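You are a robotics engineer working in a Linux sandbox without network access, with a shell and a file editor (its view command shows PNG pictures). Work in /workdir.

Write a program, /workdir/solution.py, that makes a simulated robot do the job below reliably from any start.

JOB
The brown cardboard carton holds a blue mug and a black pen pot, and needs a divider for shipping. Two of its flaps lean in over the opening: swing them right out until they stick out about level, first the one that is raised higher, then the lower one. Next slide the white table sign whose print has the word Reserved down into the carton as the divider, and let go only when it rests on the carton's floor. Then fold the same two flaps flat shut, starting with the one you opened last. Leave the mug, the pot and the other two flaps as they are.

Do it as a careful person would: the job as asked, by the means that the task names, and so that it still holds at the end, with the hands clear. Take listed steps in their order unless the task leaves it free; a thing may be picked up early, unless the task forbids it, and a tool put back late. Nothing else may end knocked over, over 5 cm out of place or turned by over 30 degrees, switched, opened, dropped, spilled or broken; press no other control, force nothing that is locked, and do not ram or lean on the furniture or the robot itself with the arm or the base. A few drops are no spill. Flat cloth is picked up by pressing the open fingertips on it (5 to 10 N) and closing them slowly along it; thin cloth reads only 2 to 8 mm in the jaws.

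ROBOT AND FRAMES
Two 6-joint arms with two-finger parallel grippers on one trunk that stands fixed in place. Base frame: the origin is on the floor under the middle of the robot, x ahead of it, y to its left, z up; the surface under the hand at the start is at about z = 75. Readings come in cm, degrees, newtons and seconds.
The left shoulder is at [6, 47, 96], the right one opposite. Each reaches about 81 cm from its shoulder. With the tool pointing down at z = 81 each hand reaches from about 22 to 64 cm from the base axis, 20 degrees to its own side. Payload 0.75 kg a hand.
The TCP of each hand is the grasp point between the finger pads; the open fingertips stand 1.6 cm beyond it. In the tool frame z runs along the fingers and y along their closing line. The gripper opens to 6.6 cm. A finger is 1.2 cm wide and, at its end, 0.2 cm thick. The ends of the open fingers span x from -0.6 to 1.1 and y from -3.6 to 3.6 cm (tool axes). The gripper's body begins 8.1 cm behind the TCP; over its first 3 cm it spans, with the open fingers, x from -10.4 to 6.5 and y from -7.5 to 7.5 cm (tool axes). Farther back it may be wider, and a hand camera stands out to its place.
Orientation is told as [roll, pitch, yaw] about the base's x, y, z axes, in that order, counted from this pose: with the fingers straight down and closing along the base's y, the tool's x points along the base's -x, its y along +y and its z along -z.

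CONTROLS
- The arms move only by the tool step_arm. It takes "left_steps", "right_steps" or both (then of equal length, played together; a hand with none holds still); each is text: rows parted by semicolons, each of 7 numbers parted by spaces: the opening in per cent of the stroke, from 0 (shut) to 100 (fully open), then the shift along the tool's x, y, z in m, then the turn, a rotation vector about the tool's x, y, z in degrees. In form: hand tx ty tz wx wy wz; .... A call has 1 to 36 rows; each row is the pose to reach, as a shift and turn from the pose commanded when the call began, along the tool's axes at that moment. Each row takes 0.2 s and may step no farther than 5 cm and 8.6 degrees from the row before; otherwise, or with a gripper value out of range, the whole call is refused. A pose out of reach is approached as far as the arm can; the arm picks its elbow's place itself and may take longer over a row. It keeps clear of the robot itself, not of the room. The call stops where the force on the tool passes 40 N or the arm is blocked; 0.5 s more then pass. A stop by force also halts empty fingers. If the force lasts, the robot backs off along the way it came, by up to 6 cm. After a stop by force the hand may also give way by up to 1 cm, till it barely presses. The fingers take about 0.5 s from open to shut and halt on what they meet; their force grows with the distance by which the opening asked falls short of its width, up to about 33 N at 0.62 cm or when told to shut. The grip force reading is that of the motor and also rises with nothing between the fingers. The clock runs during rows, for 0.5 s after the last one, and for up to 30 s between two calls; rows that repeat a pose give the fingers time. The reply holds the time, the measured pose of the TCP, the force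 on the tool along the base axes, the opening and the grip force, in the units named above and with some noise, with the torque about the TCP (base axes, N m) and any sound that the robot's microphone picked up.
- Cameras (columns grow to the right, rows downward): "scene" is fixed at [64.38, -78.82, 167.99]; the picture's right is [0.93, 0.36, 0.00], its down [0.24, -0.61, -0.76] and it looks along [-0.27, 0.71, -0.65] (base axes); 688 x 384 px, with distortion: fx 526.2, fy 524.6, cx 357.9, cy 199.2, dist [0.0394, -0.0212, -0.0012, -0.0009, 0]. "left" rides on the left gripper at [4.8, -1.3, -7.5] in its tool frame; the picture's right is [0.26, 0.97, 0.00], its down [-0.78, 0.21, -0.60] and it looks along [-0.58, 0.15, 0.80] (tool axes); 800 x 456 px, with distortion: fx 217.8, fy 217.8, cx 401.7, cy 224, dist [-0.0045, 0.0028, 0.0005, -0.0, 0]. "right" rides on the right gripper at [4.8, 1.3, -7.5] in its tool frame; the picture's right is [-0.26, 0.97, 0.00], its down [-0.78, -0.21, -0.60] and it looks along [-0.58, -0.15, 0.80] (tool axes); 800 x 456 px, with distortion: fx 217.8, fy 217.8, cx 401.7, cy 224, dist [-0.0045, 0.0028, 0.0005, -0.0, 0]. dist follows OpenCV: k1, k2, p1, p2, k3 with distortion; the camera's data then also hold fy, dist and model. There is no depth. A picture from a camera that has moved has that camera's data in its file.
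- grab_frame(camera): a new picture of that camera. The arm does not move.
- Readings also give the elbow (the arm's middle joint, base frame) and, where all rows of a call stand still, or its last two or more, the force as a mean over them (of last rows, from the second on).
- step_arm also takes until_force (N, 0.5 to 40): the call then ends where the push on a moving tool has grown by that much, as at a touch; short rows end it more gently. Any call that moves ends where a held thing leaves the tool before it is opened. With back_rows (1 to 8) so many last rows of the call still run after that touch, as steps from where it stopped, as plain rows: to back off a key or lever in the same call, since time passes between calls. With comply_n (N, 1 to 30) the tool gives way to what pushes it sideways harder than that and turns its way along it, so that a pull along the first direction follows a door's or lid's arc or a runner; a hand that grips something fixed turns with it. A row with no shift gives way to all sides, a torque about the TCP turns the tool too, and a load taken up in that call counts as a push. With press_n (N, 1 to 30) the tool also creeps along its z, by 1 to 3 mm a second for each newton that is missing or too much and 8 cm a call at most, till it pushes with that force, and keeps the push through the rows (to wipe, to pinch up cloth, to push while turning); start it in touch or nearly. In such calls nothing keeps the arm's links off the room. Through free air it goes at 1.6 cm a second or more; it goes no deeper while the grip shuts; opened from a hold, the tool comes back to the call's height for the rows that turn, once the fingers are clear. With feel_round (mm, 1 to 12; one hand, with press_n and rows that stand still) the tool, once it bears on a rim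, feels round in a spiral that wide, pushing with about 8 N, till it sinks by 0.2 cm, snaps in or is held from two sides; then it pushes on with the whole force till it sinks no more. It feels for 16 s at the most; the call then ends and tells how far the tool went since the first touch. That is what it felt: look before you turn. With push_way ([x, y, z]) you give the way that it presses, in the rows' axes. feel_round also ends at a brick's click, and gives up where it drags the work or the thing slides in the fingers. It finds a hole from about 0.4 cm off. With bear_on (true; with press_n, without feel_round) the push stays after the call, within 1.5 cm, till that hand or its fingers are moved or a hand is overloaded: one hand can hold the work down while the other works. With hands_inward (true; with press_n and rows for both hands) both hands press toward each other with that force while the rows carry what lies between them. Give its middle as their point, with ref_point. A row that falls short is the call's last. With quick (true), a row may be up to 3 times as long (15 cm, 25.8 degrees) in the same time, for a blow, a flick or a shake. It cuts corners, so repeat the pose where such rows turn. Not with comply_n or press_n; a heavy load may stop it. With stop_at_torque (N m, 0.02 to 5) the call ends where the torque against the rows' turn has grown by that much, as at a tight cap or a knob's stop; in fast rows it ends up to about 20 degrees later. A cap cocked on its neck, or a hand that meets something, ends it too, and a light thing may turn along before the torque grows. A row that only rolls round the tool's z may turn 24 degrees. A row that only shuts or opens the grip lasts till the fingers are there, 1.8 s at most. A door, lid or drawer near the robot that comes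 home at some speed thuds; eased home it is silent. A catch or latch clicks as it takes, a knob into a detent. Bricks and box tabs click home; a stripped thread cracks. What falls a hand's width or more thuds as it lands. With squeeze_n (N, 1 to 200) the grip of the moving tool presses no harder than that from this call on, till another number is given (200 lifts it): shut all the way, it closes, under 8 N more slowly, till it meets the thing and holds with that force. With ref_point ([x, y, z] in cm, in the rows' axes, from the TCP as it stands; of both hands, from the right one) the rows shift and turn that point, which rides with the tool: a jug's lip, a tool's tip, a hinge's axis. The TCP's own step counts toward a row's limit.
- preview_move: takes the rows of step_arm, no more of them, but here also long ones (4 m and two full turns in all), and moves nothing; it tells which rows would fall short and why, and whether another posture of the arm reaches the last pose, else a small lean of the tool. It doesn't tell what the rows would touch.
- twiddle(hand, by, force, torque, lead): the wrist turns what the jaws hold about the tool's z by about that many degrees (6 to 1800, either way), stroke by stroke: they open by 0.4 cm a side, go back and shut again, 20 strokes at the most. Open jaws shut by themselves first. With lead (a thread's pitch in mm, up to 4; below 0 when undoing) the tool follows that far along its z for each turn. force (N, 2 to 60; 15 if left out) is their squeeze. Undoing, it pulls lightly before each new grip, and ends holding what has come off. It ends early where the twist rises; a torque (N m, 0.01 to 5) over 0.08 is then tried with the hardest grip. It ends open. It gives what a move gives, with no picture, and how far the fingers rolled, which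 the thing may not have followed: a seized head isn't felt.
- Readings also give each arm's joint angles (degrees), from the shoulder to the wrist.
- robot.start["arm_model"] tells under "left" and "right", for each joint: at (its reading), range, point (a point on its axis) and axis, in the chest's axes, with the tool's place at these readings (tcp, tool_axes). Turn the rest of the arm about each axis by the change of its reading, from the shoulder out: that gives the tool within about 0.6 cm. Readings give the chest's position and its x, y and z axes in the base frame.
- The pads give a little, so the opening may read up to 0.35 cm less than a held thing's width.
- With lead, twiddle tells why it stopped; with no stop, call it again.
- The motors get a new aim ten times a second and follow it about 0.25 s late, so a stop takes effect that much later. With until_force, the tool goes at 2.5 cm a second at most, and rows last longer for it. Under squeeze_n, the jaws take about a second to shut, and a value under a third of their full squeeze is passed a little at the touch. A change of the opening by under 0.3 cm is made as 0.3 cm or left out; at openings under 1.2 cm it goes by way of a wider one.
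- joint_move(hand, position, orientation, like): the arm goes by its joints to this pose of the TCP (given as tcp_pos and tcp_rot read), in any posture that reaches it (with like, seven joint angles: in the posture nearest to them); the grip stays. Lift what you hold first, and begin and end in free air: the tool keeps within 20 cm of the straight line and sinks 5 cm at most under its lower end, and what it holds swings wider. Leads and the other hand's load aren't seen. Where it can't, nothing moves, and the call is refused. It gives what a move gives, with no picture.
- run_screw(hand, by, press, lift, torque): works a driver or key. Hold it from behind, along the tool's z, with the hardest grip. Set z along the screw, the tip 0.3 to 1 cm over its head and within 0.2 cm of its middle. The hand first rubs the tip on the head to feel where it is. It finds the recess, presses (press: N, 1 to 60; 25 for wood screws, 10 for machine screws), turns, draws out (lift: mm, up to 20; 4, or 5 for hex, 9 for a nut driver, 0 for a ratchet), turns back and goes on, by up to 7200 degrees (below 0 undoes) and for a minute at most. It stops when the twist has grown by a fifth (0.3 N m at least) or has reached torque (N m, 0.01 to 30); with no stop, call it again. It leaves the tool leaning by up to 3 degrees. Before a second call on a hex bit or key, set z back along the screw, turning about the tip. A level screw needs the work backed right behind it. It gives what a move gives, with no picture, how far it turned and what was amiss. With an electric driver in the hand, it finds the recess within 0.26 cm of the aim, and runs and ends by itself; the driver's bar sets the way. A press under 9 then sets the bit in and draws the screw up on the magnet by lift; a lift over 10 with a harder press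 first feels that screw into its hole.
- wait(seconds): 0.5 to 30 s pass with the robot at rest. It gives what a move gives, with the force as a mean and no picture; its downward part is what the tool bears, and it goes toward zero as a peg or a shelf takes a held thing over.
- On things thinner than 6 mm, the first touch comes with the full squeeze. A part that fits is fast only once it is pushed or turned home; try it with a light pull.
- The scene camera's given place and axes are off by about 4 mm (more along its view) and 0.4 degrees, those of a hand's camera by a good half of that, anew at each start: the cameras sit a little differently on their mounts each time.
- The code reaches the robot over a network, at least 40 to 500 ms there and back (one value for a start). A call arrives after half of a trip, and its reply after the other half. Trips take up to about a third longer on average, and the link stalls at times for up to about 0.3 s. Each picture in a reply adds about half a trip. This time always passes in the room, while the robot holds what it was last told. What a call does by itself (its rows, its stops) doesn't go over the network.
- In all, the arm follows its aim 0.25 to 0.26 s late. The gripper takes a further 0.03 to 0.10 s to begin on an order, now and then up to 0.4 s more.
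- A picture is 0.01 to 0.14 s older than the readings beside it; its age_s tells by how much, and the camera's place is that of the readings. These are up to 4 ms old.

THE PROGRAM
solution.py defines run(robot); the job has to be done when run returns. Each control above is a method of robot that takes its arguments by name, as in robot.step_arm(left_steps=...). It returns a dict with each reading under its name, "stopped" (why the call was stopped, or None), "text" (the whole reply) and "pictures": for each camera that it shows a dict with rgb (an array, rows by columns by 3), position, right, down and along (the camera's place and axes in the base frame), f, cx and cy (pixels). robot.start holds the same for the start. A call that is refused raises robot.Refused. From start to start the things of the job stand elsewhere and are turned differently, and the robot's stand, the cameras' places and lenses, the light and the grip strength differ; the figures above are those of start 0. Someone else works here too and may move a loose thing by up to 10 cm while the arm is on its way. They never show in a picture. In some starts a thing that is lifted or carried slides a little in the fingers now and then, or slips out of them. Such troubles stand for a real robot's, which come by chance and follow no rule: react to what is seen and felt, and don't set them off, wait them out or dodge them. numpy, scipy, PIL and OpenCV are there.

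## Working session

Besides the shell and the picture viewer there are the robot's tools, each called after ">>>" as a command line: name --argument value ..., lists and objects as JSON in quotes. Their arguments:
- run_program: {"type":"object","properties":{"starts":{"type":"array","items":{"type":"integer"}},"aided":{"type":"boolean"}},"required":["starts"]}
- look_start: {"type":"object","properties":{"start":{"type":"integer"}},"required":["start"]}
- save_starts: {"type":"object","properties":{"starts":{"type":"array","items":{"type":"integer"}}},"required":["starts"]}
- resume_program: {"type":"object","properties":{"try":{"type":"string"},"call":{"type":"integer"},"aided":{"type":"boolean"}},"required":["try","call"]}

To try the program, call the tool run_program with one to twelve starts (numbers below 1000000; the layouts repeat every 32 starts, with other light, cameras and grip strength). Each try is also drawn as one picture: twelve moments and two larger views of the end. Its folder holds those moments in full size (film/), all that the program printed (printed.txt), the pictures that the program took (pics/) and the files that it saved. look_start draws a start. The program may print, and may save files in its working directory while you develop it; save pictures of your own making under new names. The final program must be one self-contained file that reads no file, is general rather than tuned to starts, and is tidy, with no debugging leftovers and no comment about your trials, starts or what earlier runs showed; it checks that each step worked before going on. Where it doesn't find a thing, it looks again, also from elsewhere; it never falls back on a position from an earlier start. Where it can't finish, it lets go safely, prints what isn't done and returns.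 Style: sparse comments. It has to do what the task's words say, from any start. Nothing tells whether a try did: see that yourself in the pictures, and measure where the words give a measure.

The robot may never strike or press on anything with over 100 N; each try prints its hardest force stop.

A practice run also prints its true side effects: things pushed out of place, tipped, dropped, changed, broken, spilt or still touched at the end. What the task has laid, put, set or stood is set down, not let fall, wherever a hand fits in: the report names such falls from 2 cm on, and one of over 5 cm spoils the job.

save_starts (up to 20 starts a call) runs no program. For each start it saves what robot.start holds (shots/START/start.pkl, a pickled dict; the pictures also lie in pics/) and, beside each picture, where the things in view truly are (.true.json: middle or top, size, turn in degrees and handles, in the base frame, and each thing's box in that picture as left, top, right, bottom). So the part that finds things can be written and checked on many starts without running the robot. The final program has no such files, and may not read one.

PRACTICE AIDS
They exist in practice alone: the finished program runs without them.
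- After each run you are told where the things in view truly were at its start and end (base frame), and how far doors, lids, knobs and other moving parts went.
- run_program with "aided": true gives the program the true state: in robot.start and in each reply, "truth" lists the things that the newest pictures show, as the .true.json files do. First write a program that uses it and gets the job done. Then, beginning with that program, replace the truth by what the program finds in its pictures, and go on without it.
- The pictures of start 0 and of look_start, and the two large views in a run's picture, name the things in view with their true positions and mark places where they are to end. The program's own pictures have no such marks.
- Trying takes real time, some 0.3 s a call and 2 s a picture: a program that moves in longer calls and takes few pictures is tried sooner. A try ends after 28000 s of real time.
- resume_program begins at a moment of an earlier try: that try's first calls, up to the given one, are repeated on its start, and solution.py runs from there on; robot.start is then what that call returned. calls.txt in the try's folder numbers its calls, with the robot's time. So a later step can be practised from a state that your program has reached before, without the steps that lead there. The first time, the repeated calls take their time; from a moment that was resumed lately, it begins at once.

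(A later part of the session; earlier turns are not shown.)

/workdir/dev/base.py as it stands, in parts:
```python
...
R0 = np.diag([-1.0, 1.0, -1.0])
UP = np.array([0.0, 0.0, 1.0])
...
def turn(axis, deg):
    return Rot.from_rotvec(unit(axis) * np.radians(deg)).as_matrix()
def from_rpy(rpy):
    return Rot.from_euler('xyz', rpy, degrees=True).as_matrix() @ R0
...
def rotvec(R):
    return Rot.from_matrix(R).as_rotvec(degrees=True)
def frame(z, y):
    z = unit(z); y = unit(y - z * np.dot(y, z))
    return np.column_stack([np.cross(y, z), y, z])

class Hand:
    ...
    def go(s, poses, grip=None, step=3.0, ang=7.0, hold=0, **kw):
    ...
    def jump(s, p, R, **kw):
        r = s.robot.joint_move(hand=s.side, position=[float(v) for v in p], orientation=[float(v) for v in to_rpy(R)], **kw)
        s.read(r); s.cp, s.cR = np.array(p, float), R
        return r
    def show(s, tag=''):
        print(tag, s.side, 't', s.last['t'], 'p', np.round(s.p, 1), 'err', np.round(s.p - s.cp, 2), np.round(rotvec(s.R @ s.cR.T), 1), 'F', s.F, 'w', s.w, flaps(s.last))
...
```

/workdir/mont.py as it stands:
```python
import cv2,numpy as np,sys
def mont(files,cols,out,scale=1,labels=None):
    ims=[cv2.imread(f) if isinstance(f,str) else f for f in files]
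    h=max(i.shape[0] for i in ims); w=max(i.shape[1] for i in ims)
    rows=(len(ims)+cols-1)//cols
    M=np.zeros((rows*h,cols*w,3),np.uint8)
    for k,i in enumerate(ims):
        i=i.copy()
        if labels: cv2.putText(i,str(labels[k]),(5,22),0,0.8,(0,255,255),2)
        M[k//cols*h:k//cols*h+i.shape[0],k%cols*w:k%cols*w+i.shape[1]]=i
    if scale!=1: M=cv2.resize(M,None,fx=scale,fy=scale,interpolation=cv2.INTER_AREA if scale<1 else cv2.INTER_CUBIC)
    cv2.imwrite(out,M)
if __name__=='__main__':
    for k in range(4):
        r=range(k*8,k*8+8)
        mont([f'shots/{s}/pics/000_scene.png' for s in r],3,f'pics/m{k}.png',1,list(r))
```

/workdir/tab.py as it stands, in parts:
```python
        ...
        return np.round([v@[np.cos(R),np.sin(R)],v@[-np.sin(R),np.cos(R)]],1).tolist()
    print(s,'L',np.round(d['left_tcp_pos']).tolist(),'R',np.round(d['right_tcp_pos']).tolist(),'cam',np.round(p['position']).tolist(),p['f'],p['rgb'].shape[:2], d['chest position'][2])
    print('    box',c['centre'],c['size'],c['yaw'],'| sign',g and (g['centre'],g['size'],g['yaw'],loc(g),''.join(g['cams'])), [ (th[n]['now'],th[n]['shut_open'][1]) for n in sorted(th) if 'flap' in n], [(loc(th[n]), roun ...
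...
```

View /workdir/runs/004_start0/film.png

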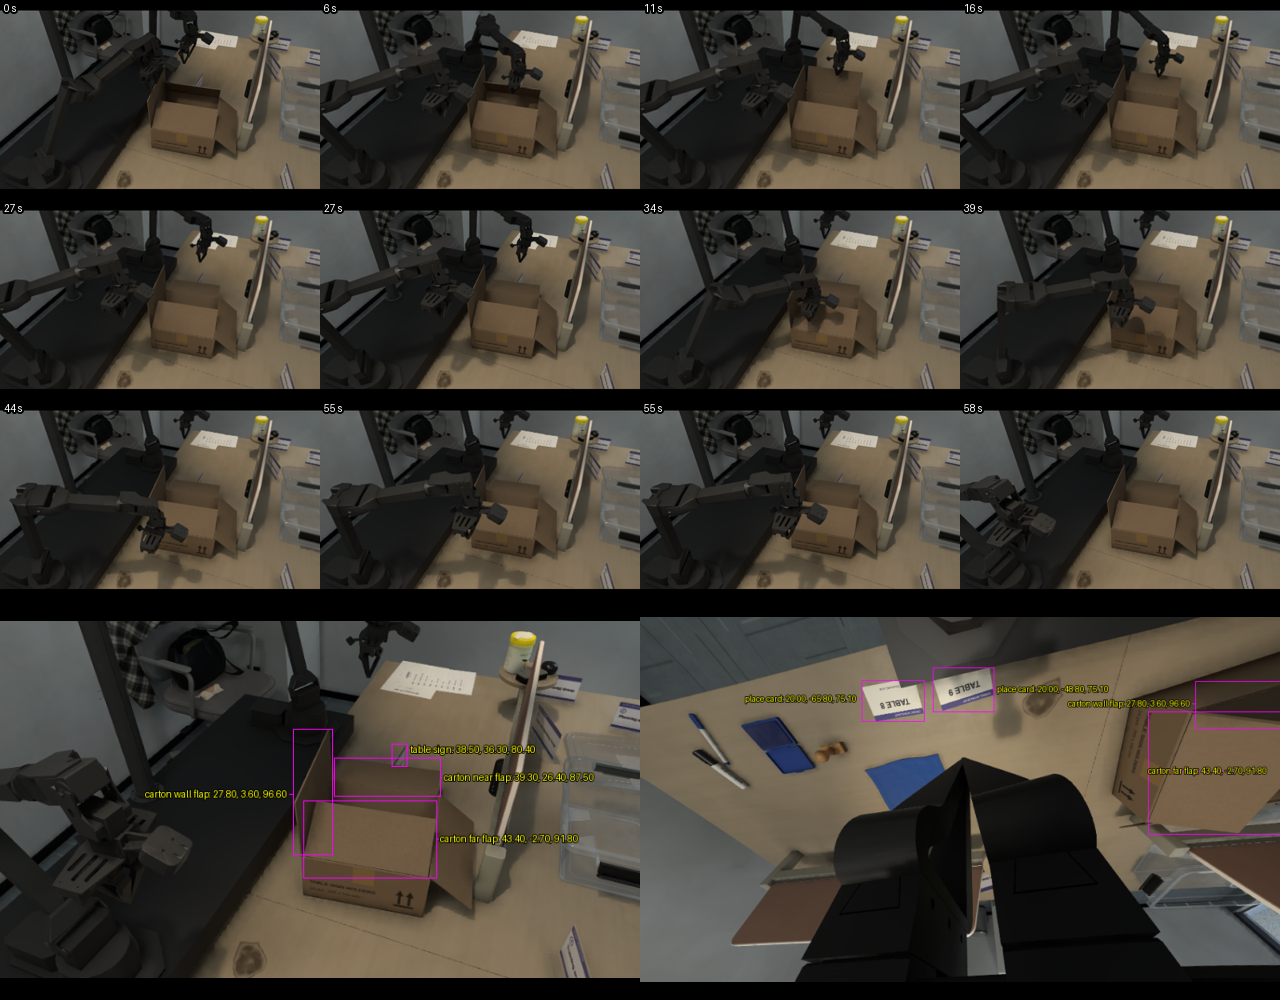

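```bash
cd /workdir; cat > dev/e2.py <<'E'
import pickle
def run(robot):
    Rh = Hand(robot, 'right')
    cam = robot.start['pictures']['scene']
    z = cam['right']
    p = cam['position'] + cam['along'] * 48 + z * 6
    out = []
    Rh.go([(np.array([30, -35, 118.]), R0)], grip=0)
    for g, angs in ((0, range(-135, 136, 45)), (100, (90, 0))):
        for a in angs:
            R = turn(z, a) @ frame(z, cam['along'])
            if not out: Rh.jump(p, R)
            Rh.go([(p, R)], grip=g, hold=4); Rh.show(str(a))
            r = robot.grab_frame(camera='scene')
            out.append(dict(g=g, a=a, p=Rh.p, R=Rh.R, q=Rh.q, pic=r['pictures']['scene']))
    pickle.dump(out, open('hand.pkl', 'wb'))
E
cat dev/base.py dev/e2.py > solution.py
```

```text
(no output)
```

>>> run_program --starts '[0]'

```text
start 0: the program ran to its end; ended at 28 s after 20 calls; force stops 0; side effects: none; picture: runs/005_start0/film.png
truly, at the start (base frame, cm): carton near flap middle [40.8, 15.9, 94.0], turned to -35.1 degrees (shut -90.0, open 104.0); carton far flap middle [43.4, -2.7, 91.9], turned to -60.2 degrees (shut -90.0, open 72.0); table sign middle [38.5, 36.3, 80.4], turned -94.0 degrees; carton wall flap middle [27.8, 3.6, 96.6], turned to 3.0 degrees (shut -90.0, open 3.0); pen pot middle [32.8, 4.3, 80.3], turned -172.0 degrees; open carton middle [42.2, 5.6, 82.0], turned -172.0 degrees; mug middle [51.9, 5.1, 80.1], turned -82.0 degrees; carton room flap middle [61.2, 8.3, 85.0], turned to 128.2 degrees (shut -90.0, open 128.0)
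truly, at the end (base frame, cm): carton near flap middle [40.8, 15.9, 94.0], turned to -35.1 degrees (shut -90.0, open 104.0); carton far flap middle [43.4, -2.7, 91.9], turned to -60.2 degrees (shut -90.0, open 72.0); table sign middle [38.5, 36.3, 80.4], turned -94.0 degrees; carton wall flap middle [27.8, 3.6, 96.6], turned to 3.0 degrees (shut -90.0, open 3.0); open carton middle [42.2, 5.6, 82.0], turned -172.0 degrees; pen pot middle [32.8, 4.3, 80.3], turned -172.0 degrees; carton room flap middle [61.2, 8.3, 85.0], turned to 128.2 degrees (shut -90.0, open 128.0); wet wipes pack middle [69.3, -40.5, 92.6]
truly, parts that move: carton near flap turns from -90 (shut) to 104 (open) degrees: -35.1 at the start, -35.1 to -35.1 on the way, -35.1 at the end; carton far flap turns from -90 (shut) to 72 (open) degrees: -60.2 at the start, -60.2 to -60.2 on the way, -60.2 at the end; carton wall flap turns from -90 (shut) to 3 (open) degrees: 3 at the start, 3 to 3 on the way, 3 at the end; carton room flap turns from -90 (shut) to 128 (open) degrees: 128.2 at the start, 128.2 to 128.2 on the way, 128.2 at the end
-135 right t 7.5 p [ 57.  -42.5 135.9] err [ 0.19  0.15 -0.87] [-0.4  1.3  0.1] F [-13.8   2.7 -10.9] w 0.0 ({}, None)
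-90 right t 11.1 p [ 57.1 -42.8 136.1] err [ 0.27 -0.09 -0.67] [-1.  -0.3  0.3] F [6.1 0.1 8.5] w 0.0 ({}, None)
-45 right t 12.7 p [ 57.1 -42.7 135.9] err [ 0.31 -0.03 -0.86] [-41.  -16.5   0.7] F [ 6.3 -0.9  9.1] w 0.0 ({}, None)
0 right t 14.3 p [ 57.2 -42.8 135.5] err [ 0.4  -0.13 -1.23] [-81.5 -32.7   0.6] F [ 8.  -1.   9.4] w 0.0 ({}, None)
45 right t 16.0 p [ 57.2 -42.8 135.4] err [ 0.44 -0.09 -1.38] [-121.5  -49.2   -0.2] F [ 8.1 -0.6  9. ] w 0.0 ({}, None)
90 right t 17.5 p [ 57.3 -43.  135.2] err [ 0.52 -0.3  -1.58] [-162.3  -64.9   -1.3] F [ 8.9 -2.   8.3] w 0.0 ({}, None)
135 right t 19.1 p [ 57.4 -42.9 134.9] err [ 0.58 -0.23 -1.83] [131.6  52.4   2.2] F [ 9.9 -1.2  9.9] w 0.0 ({}, None)
90 right t 22.7 p [ 57.3 -43.  134.8] err [ 0.55 -0.35 -1.96] [132.2  52.7   1.8] F [ 0.6  1.1 -1.8] w 6.6 ({}, None)
0 right t 27.5 p [ 57.3 -43.  134.8] err [ 0.54 -0.34 -1.92] [132.3  52.7   1.9] F [-2.3  1.3 -2.2] w 6.6 ({}, None)
```

```bash
cd /workdir; python3 - <<'E'
import pickle,numpy as np
for o in pickle.load(open('runs/005_start0/hand.pkl','rb'))[:4]: print(o['a'],o['q'])
E
cat > dev/kin.py <<'E'

def rot_z(a):
    c, s, o = np.cos(a), np.sin(a), np.zeros_like(a)
    return np.stack([np.stack([c, -s, o], -1), np.stack([s, c, o], -1), np.stack([o, o, o + 1], -1)], -2)


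def rot_y(a):
    c, s, o = np.cos(a), np.sin(a), np.zeros_like(a)
    return np.stack([np.stack([c, o, s], -1), np.stack([o, o + 1, o], -1), np.stack([-s, o, c], -1)], -2)


def rot_x(a):
    c, s, o = np.cos(a), np.sin(a), np.zeros_like(a)
    return np.stack([np.stack([o + 1, o, o], -1), np.stack([o, c, -s], -1), np.stack([o, s, c], -1)], -2)


class Arm:
    """Kinematics of one arm. Joint vectors hold the six moving joints, in degrees."""
    TOOL = np.array([[0.0, 0.0, 1.0], [0.0, 1.0, 0.0], [-1.0, 0.0, 0.0]])

    def __init__(self, start, side):
        model = start['arm_model'][side]
        pts = np.array(model['point']) @ np.array(start['chest axes']) + start['chest position']
        tcp = np.array(model['tcp']) @ np.array(start['chest axes']) + start['chest position']
        self.side = side
        self.mirror = -1.0 if side == 'left' else 1.0
        self.shoulder = pts[1]
        self.upper = np.linalg.norm(pts[3] - pts[1])
        self.fore = np.linalg.norm(pts[5] - pts[3])
        self.hand = np.linalg.norm(tcp - pts[5])
        self.limits = np.array(model['range'])[[0, 1, 3, 4, 5, 6]]
        rise = lambda v: np.degrees(np.arctan2(v[2], np.hypot(v[0], v[1])))
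        self.crook = 11.23

    def fk(self, q):
        q = np.radians(np.asarray(q, float))
        m = self.mirror
        base = rot_z(m * q[..., 0])
        up = base @ rot_y(q[..., 1] + np.radians(self.crook - 90))
        fore = base @ rot_y(q[..., 1] + q[..., 2] - np.pi / 2)
        R = fore @ rot_x(m * q[..., 3]) @ rot_y(q[..., 4]) @ rot_x(m * q[..., 5]) @ self.TOOL
        elbow = self.shoulder + self.upper * up[..., 0]
        wrist = elbow + self.fore * fore[..., 0]
        return wrist + self.hand * R[..., 2], R, elbow, wrist

    def ik(self, p, R, flip=False):
        """Joints, elbow, wrist, and the reach that is left over (cm), for any number of poses."""
        wrist = p - self.hand * R[..., 2]
        v = wrist - self.shoulder
        d = np.linalg.norm(v, axis=-1)
        a, b = self.upper, self.fore
        bend = np.arccos(np.clip((d * d - a * a - b * b) / (2 * a * b), -1, 1))
        yaw = np.arctan2(v[..., 1], v[..., 0])
        rise = np.arctan2(v[..., 2], np.hypot(v[..., 0], v[..., 1])) + np.arctan2(b * np.sin(bend), a + b * np.cos(bend))
        base = rot_z(yaw)
        elbow = self.shoulder + a * (base @ rot_y(-rise))[..., 0]
        W = np.swapaxes(base @ rot_y(bend - rise), -1, -2) @ R @ self.TOOL.T
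        s = -1.0 if flip else 1.0
        pitch = s * np.arccos(np.clip(W[..., 0, 0], -1, 1))
        roll = np.arctan2(s * W[..., 1, 0], -s * W[..., 2, 0])
        spin = np.arctan2(s * W[..., 0, 1], s * W[..., 0, 2])
        m, crook = self.mirror, np.radians(self.crook)
        q = np.stack([m * yaw, np.pi / 2 - crook - rise, bend + crook, m * roll, pitch, m * spin], -1)
        return np.degrees(q), elbow, wrist, a + b - d
E
cat > dev/t_kin.py <<'E'
import pickle
for s in (0,1,2,13):
    st=pickle.load(open(f'shots/{s}/start.pkl','rb'))
    for side in ('left','right'):
        A=Arm(st,side); q=np.array(st[side+'_joint angles'])[[0,1,3,4,5,6]]
        p,R,e,w=A.fk(q)
        print(side,np.round(p-st[side+'_tcp_pos'],2),np.round(rotvec(R@from_rpy(st[side+'_tcp_rot']).T),1),np.round(e-st[side+'_elbow'],2),np.round(A.ik(p,R)[0]-q,2),A.upper,A.fore,A.hand)
st=pickle.load(open(f'shots/0/start.pkl','rb'))
A=Arm(st,'right')
for o in pickle.load(open('runs/005_start0/hand.pkl','rb'))[:2]:
    p,R,e,w=A.fk(o['q'][[0,1,3,4,5,6]]); print(p-o['p'],rotvec(R@o['R'].T),A.ik(o['p'],o['R'])[0],A.ik(o['p'],o['R'],True)[0])
print(np.round(st['arm_model']['left']['axis'],2),np.round(st['arm_model']['right']['axis'],2))
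E
cat dev/base.py dev/kin.py dev/t_kin.py > /tmp/t.py; python3 /tmp/t.py
```

```text
-135 [ -5.   -3.3   0.   73.7  54.1  33.3 134.7]
-90 [ -5.5  -3.2   0.   74.1  57.3  32.7 175.7]
-45 [ -5.6  -3.2   0.   74.7  59.1  32.6 175.7]
0 [ -5.9  -3.2   0.   75.5  60.8  32.6 175.3]
left [-0.01 -0.02 -0.01] [ 0.   0.1 -0.1] [-0.02 -0.   -0.02] [ 0. -0.  0. -0.  0.  0.] 30.580897632345586 30.003929742618716 19.971364500203784
right [0.01 0.   0.04] [ 0.1 -0.   0.1] [-0.   -0.05  0.06] [-0.  0. -0.  0.  0.  0.] 30.588118608374717 29.994939573201346 19.97218315557916
left [-0.04 -0.04 -0.03] [-0.   0.1 -0.1] [-0.   -0.01 -0.02] [ 0.  0. -0.  0.  0. -0.] 30.581893335763244 30.003696438938984 19.96686505188032
right [ 0.01  0.05 -0.  ] [ 0.   0.1 -0. ] [0.03 0.02 0.04] [ 0. -0.  0. -0.  0.  0.] 30.588787161311256 30.004562986319257 19.981203667447055
left [-0.01 -0.05  0.04] [ 0. -0. -0.] [-0.03 -0.03 -0.01] [ 0. -0.  0. -0.  0.  0.] 30.58782927897958 30.0050079153464 19.970851258772118
right [ 0.01 -0.05  0.01] [-0.  0.  0.] [ 0.01 -0.02  0.02] [ 0.  0. -0.  0.  0.  0.] 30.583042687083964 30.0028265335118 19.973735254078036
left [-0.04 -0.    0.04] [-0.1  0.  -0.1] [ 0.02  0.03 -0.01] [ 0.  0. -0.  0. -0.  0.] 30.5853576078489 30.003761430860624 19.97204796709641
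right [-0.03 -0.02 -0.04] [0.1 0.  0.1] [ 0.    0.01 -0.  ] [-0. -0. -0.  0.  0.  0.] 30.581841017178807 30.00362811394649 19.981326282306693
[-0.02798848 -0.01066387  0.01999494] [-0.01431225 -0.07030026  0.06064739] [ -4.94370159  -3.26315148  73.65561068  53.87016512  33.25501772
 134.93718286] [  -4.94370159   -3.26315148   73.65561068 -126.12983488  -33.25501772
  -45.06281714]
[-0.00626509 -0.02324306  0.01439671] [-0.00704126 -0.05637565  0.00678101] [ -5.45460985  -3.19205581  74.08483016  57.15858774  32.69275057
 175.8495774 ] [  -5.45460985   -3.19205581   74.08483016 -122.84141226  -32.69275057
   -4.1504226 ]
[[ 0.    0.   -1.  ]
 [ 0.64  0.77  0.  ]
 [ 0.    0.    0.  ]
 [ 0.64  0.77  0.  ]
 [-0.76  0.64 -0.08]
 [ 0.64  0.77  0.  ]
 [ 0.01 -0.01  1.  ]] [[ 0.    0.    1.  ]
 [-0.88  0.47  0.  ]
 [ 0.    0.    0.  ]
 [-0.88  0.47  0.  ]
 [ 0.45  0.85  0.29]
 [-0.88  0.47  0.  ]
 [-0.01 -0.01 -1.  ]]
```

```bash
cd /workdir; cat > dev/e2.py <<'E'
import pickle
def run(robot):
    Rh = Hand(robot, 'right'); A = Arm(robot.start, 'right')
    cam = robot.start['pictures']['scene']
    z = cam['right']
    p = cam['position'] + cam['along'] * 48 + z * 6
    out = []
    Rh.go([(np.array([30, -35, 118.]), R0)], grip=0)
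    base = frame(z, cam['along'])
    for g, angs in ((0, range(-90, -361, -45)), (100, (-360, -270))):
        for a in angs:
            R = turn(z, a) @ base
            if not out: Rh.jump(p, R)
            Rh.go([(p, R)], grip=g, hold=4); Rh.show(str(a))
            r = robot.grab_frame(camera='scene')
            out.append(dict(g=g, a=a, p=Rh.p, R=Rh.R, q=Rh.q, pic=r['pictures']['scene']))
    pickle.dump(out, open('hand.pkl', 'wb'))
E
cat dev/base.py dev/kin.py dev/e2.py > solution.py
```

```text
(no output)
```

>>> run_program --starts '[0]'

```text
start 0: the program ran to its end; ended at 35 s after 20 calls; force stops 0; side effects: none; picture: runs/006_start0/film.png
truly, at the start (base frame, cm): carton near flap middle [40.8, 15.9, 94.0], turned to -35.1 degrees (shut -90.0, open 104.0); carton far flap middle [43.4, -2.7, 91.9], turned to -60.2 degrees (shut -90.0, open 72.0); table sign middle [38.5, 36.3, 80.4], turned -94.0 degrees; carton wall flap middle [27.8, 3.6, 96.6], turned to 3.0 degrees (shut -90.0, open 3.0); pen pot middle [32.8, 4.3, 80.3], turned -172.0 degrees; open carton middle [42.2, 5.6, 82.0], turned -172.0 degrees; mug middle [51.9, 5.1, 80.1], turned -82.0 degrees; carton room flap middle [61.2, 8.3, 85.0], turned to 128.2 degrees (shut -90.0, open 128.0)
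truly, at the end (base frame, cm): carton near flap middle [40.8, 15.9, 94.0], turned to -35.1 degrees (shut -90.0, open 104.0); carton far flap middle [43.4, -2.7, 91.9], turned to -60.2 degrees (shut -90.0, open 72.0); table sign middle [38.5, 36.3, 80.4], turned -94.0 degrees; carton wall flap middle [27.8, 3.6, 96.6], turned to 3.0 degrees (shut -90.0, open 3.0); open carton middle [42.2, 5.6, 82.0], turned -172.0 degrees; pen pot middle [32.8, 4.3, 80.3], turned -172.0 degrees; carton room flap middle [61.2, 8.3, 85.0], turned to 128.2 degrees (shut -90.0, open 128.0)
truly, parts that move: carton near flap turns from -90 (shut) to 104 (open) degrees: -35.1 at the start, -35.1 to -35.1 on the way, -35.1 at the end; carton far flap turns from -90 (shut) to 72 (open) degrees: -60.2 at the start, -60.2 to -60.2 on the way, -60.2 at the end; carton wall flap turns from -90 (shut) to 3 (open) degrees: 3 at the start, 3 to 3 on the way, 3 at the end; carton room flap turns from -90 (shut) to 128 (open) degrees: 128.2 at the start, 128.2 to 128.2 on the way, 128.2 at the end
-90 right t 8.7 p [ 57.  -42.6 136. ] err [ 0.23  0.06 -0.7 ] [-0.1  0.9  0.1] F [-6.9  2.3 -3. ] w 0.0 ({}, None)
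-135 right t 12.4 p [ 57.  -42.6 136. ] err [ 0.25  0.08 -0.72] [0.  1.1 0.2] F [-11.7   2.8  -9.7] w 0.0 ({}, None)
-180 right t 16.0 p [ 57.1 -42.7 136.1] err [ 0.29  0.02 -0.66] [0.  0.8 0.2] F [0.2 0.6 2.4] w 0.0 ({}, None)
-225 right t 19.6 p [ 57.1 -42.7 136. ] err [ 0.28  0.02 -0.78] [0.1 1.1 0.2] F [-4.4  0.9 -2.3] w 0.0 ({}, None)
-270 right t 22.4 p [ 57.1 -42.6 135.9] err [ 0.33  0.05 -0.88] [ 3.5  3.2 -0.3] F [-14.3   0.5 -12.7] w 0.0 ({}, None)
-315 right t 23.9 p [ 57.1 -42.7 136.2] err [ 0.32 -0.01 -0.53] [44.  18.4 -1.1] F [-15.4   2.7 -14.5] w 0.0 ({}, None)
-360 right t 25.6 p [ 57.1 -42.6 136.3] err [ 0.33  0.11 -0.44] [84.8 33.9 -2. ] F [-15.3   2.1 -14.4] w 0.0 ({}, None)
-360 right t 29.3 p [ 57.1 -42.5 136.3] err [ 0.31  0.15 -0.42] [84.6 33.9 -2. ] F [-4.3  0.7 -4.7] w 6.6 ({}, None)
-270 right t 34.1 p [ 57.1 -42.4 136.4] err [ 0.35  0.29 -0.3 ] [84.2 33.9 -1.8] F [-7.9  1.9 -7.6] w 6.6 ({}, None)
```

```bash
cd /workdir; cat > dev/t2.py <<'E'
import pickle,sys
sys.path.insert(0,'/workdir')
from mont import mont
def proj(pic,P):
    v=P-pic['position']; x=v@pic['right']/(v@pic['along']); y=v@pic['down']/(v@pic['along'])
    k1,k2,p1,p2,k3=pic['dist']; r=x*x+y*y; f=1+k1*r+k2*r*r
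    return np.stack([pic['f']*(x*f+2*p1*x*y+p2*(r+2*x*x))+pic['cx'],pic['fy']*(y*f+p1*(r+2*y*y)+2*p2*x*y)+pic['cy']],-1)
O=pickle.load(open('runs/006_start0/hand.pkl','rb'))
ims=[];lab=[]
for k in (0,1,2,3,4,7):
    o=O[k]; print(o['q'])
    pic=o['pic']; im=cv2.resize((255*(pic['rgb'][...,::-1]/255.)**0.55).astype(np.uint8),None,fx=1.5,fy=1.5,interpolation=cv2.INTER_CUBIC)
    R,p=o['R'],o['p']
    ax=0 if abs(R[:,0]@pic['along'])<abs(R[:,1]@pic['along']) else 1
    for z in range(-20,3,2):
        for u in range(-10,11,2):
            c=proj(pic,p+R[:,2]*z+R[:,ax]*u)*1.5
            cv2.circle(im,tuple(np.round(c).astype(int)),2 if u==0 or z==0 else 1,(0,0,255) if u>0 else (0,255,0),-1)
    ims.append(im[60:520,100:760]); lab.append('xy'[ax]+str(o['a']))
mont(ims,3,'pics/hand.png',1,lab)
E
cat dev/base.py dev/kin.py dev/t2.py > /tmp/t.py; python3 /tmp/t.py
```

```text
[  -5.1   -3.2    0.    73.6 -125.3  -32.9   -0.8]
[  -5.1   -3.1    0.    73.4 -125.3  -33.2  -45.4]
[  -5.2   -3.     0.    73.4 -124.7  -33.1  -91.1]
[  -5.2   -3.     0.    73.4 -125.2  -33.3 -135.4]
[  -4.9   -3.     0.    73.1 -127.5  -33.3 -174.6]
[  -4.5   -2.7    0.    71.7 -130.   -33.7 -175.2]
```

View /workdir/pics/hand.png

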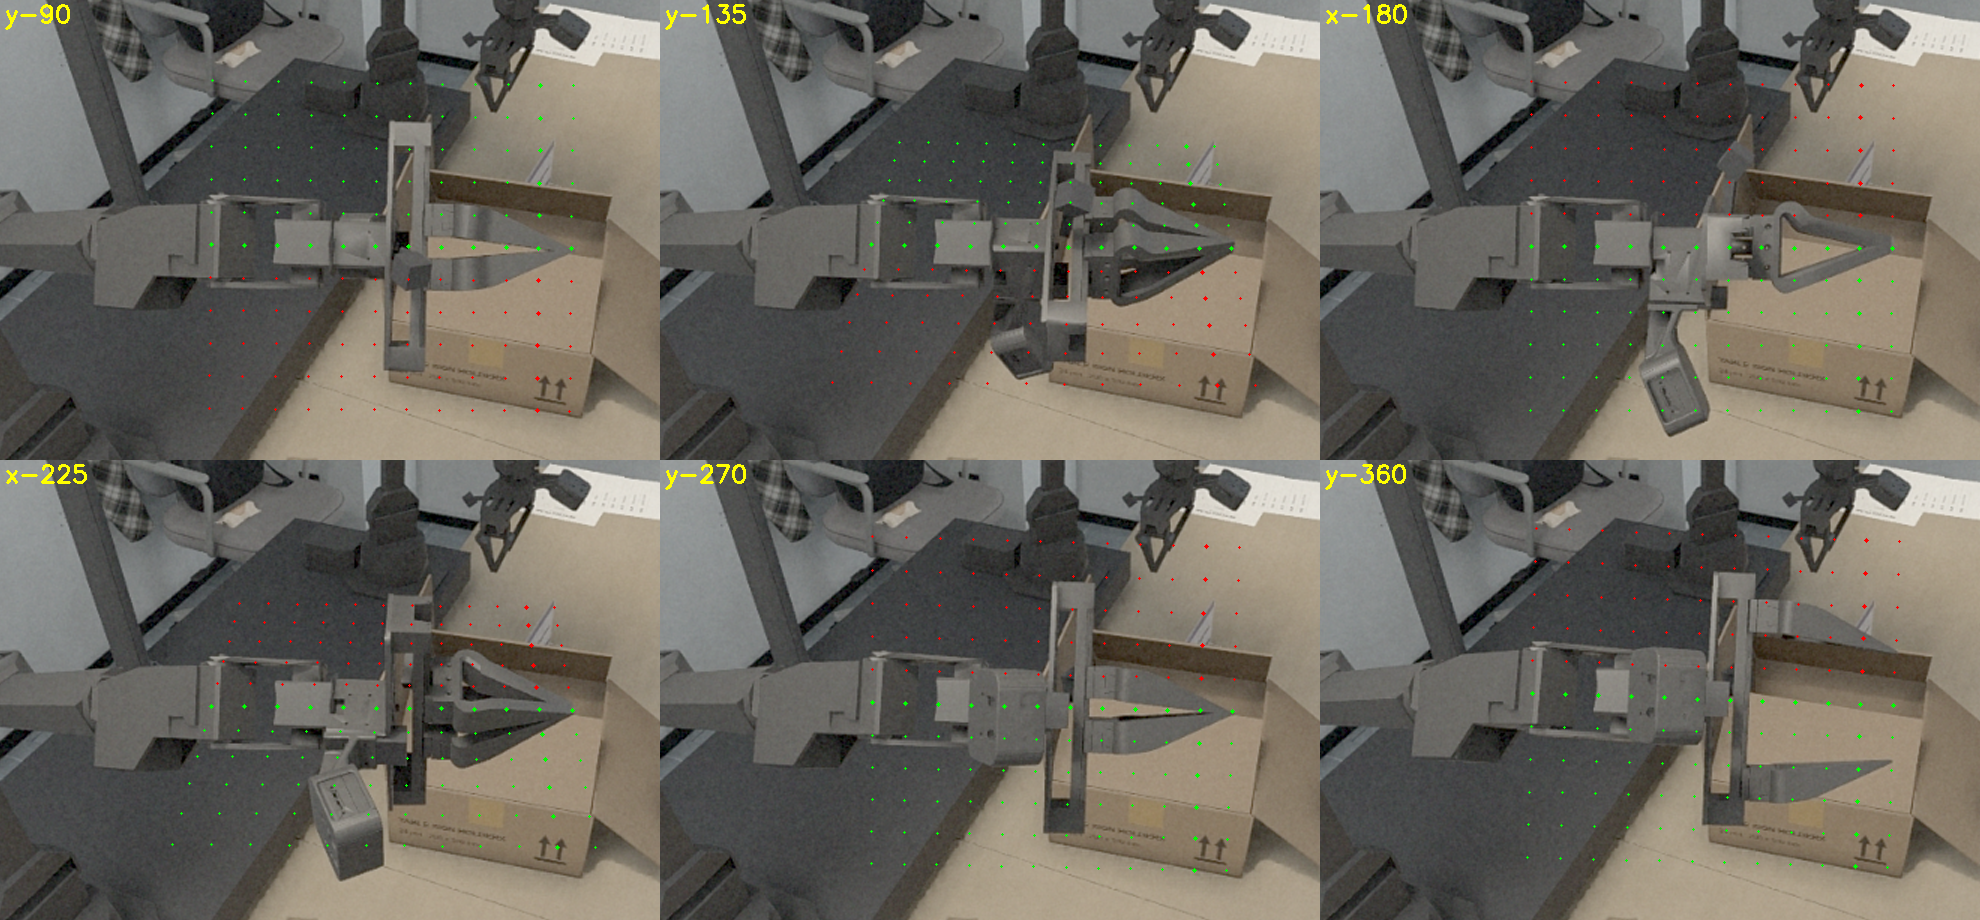

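```bash
cd /workdir; cat > dev/util.py <<'E'
import pickle,json,sys
sys.path.insert(0,'/workdir')
from mont import mont
def load(s):
    st=pickle.load(open(f'/workdir/shots/{s}/start.pkl','rb'))
    th={}
    for c in ['scene','left','right']:
        for t in json.load(open(f'/workdir/shots/{s}/pics/000_{c}.true.json'))['things']: th.setdefault(t['name'],t)
    return st,th
def true_carton(th):
    a,b=np.array(th['carton near flap']['pivot']),np.array(th['carton far flap']['pivot'])
    c=(a+b)/2; y=b-a
    yaw=np.degrees(np.arctan2(y[1],y[0]))-90
    if 'open carton' in th: c=(c+th['open carton']['centre'])/2
    return np.array([c[0],c[1],(yaw+180)%360-180])
def proj(pic,P):
    v=P-pic['position']; x=v@pic['right']/(v@pic['along']); y=v@pic['down']/(v@pic['along'])
    k1,k2,p1,p2,k3=pic['dist']; r=x*x+y*y; f=1+k1*r+k2*r*r
    return np.stack([pic['f']*(x*f+2*p1*x*y+p2*(r+2*x*x))+pic['cx'],pic['fy']*(y*f+p1*(r+2*y*y)+2*p2*x*y)+pic['cy']],-1)
def bright(rgb,g=0.7): return (255*(rgb[...,::-1]/255.)**g).astype(np.uint8)
E
cat > dev/t3.py <<'E'
ims=[]
for s in (25,11,14,8,19,16):
    st,th=load(s); x,y,yaw=true_carton(th); pic=st['pictures']['scene']
    Rz=turn(UP,yaw); W=lambda P: np.array(P,float)@Rz.T+[x,y,0]
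    pts=[[a*14.35,b*14.5,z] for a in(-1,1) for b in(-1,1) for z in (75,89)]
    for sg,a in ((-1,-35.1),(1,-60.2)):
        a=np.radians(a)
        pts+=[[e*14,sg*(14.35+13.6*np.sin(a)),88.5+13.6*np.cos(a)] for e in(-1,1)]
    for sg,a,L in ((1,3,15.2),(-1,128.2,12.9)):
        a=np.radians(a)
        pts+=[[sg*(14.15+L*np.sin(a)),e*14.5,89+L*np.cos(a)] for e in(-1,1)]
    uv=proj(pic,W(pts)); c=(uv.min(0)+uv.max(0))/2; k=620/max(np.ptp(uv,axis=0))
    M=np.array([[k,0,330-k*c[0]],[0,k,300-k*c[1]]])
    im=cv2.warpAffine(bright(pic['rgb']),M,(660,600),flags=cv2.INTER_CUBIC)
    for p in uv@M[:,:2].T+M[:,2]: cv2.circle(im,tuple(np.round(p).astype(int)),3,(0,0,255),1)
    ims.append(im)
mont(ims,3,'pics/o.png')
E
cat dev/base.py dev/kin.py dev/util.py dev/t3.py > /tmp/t.py; python3 /tmp/t.py
```

```text
(no output)
```

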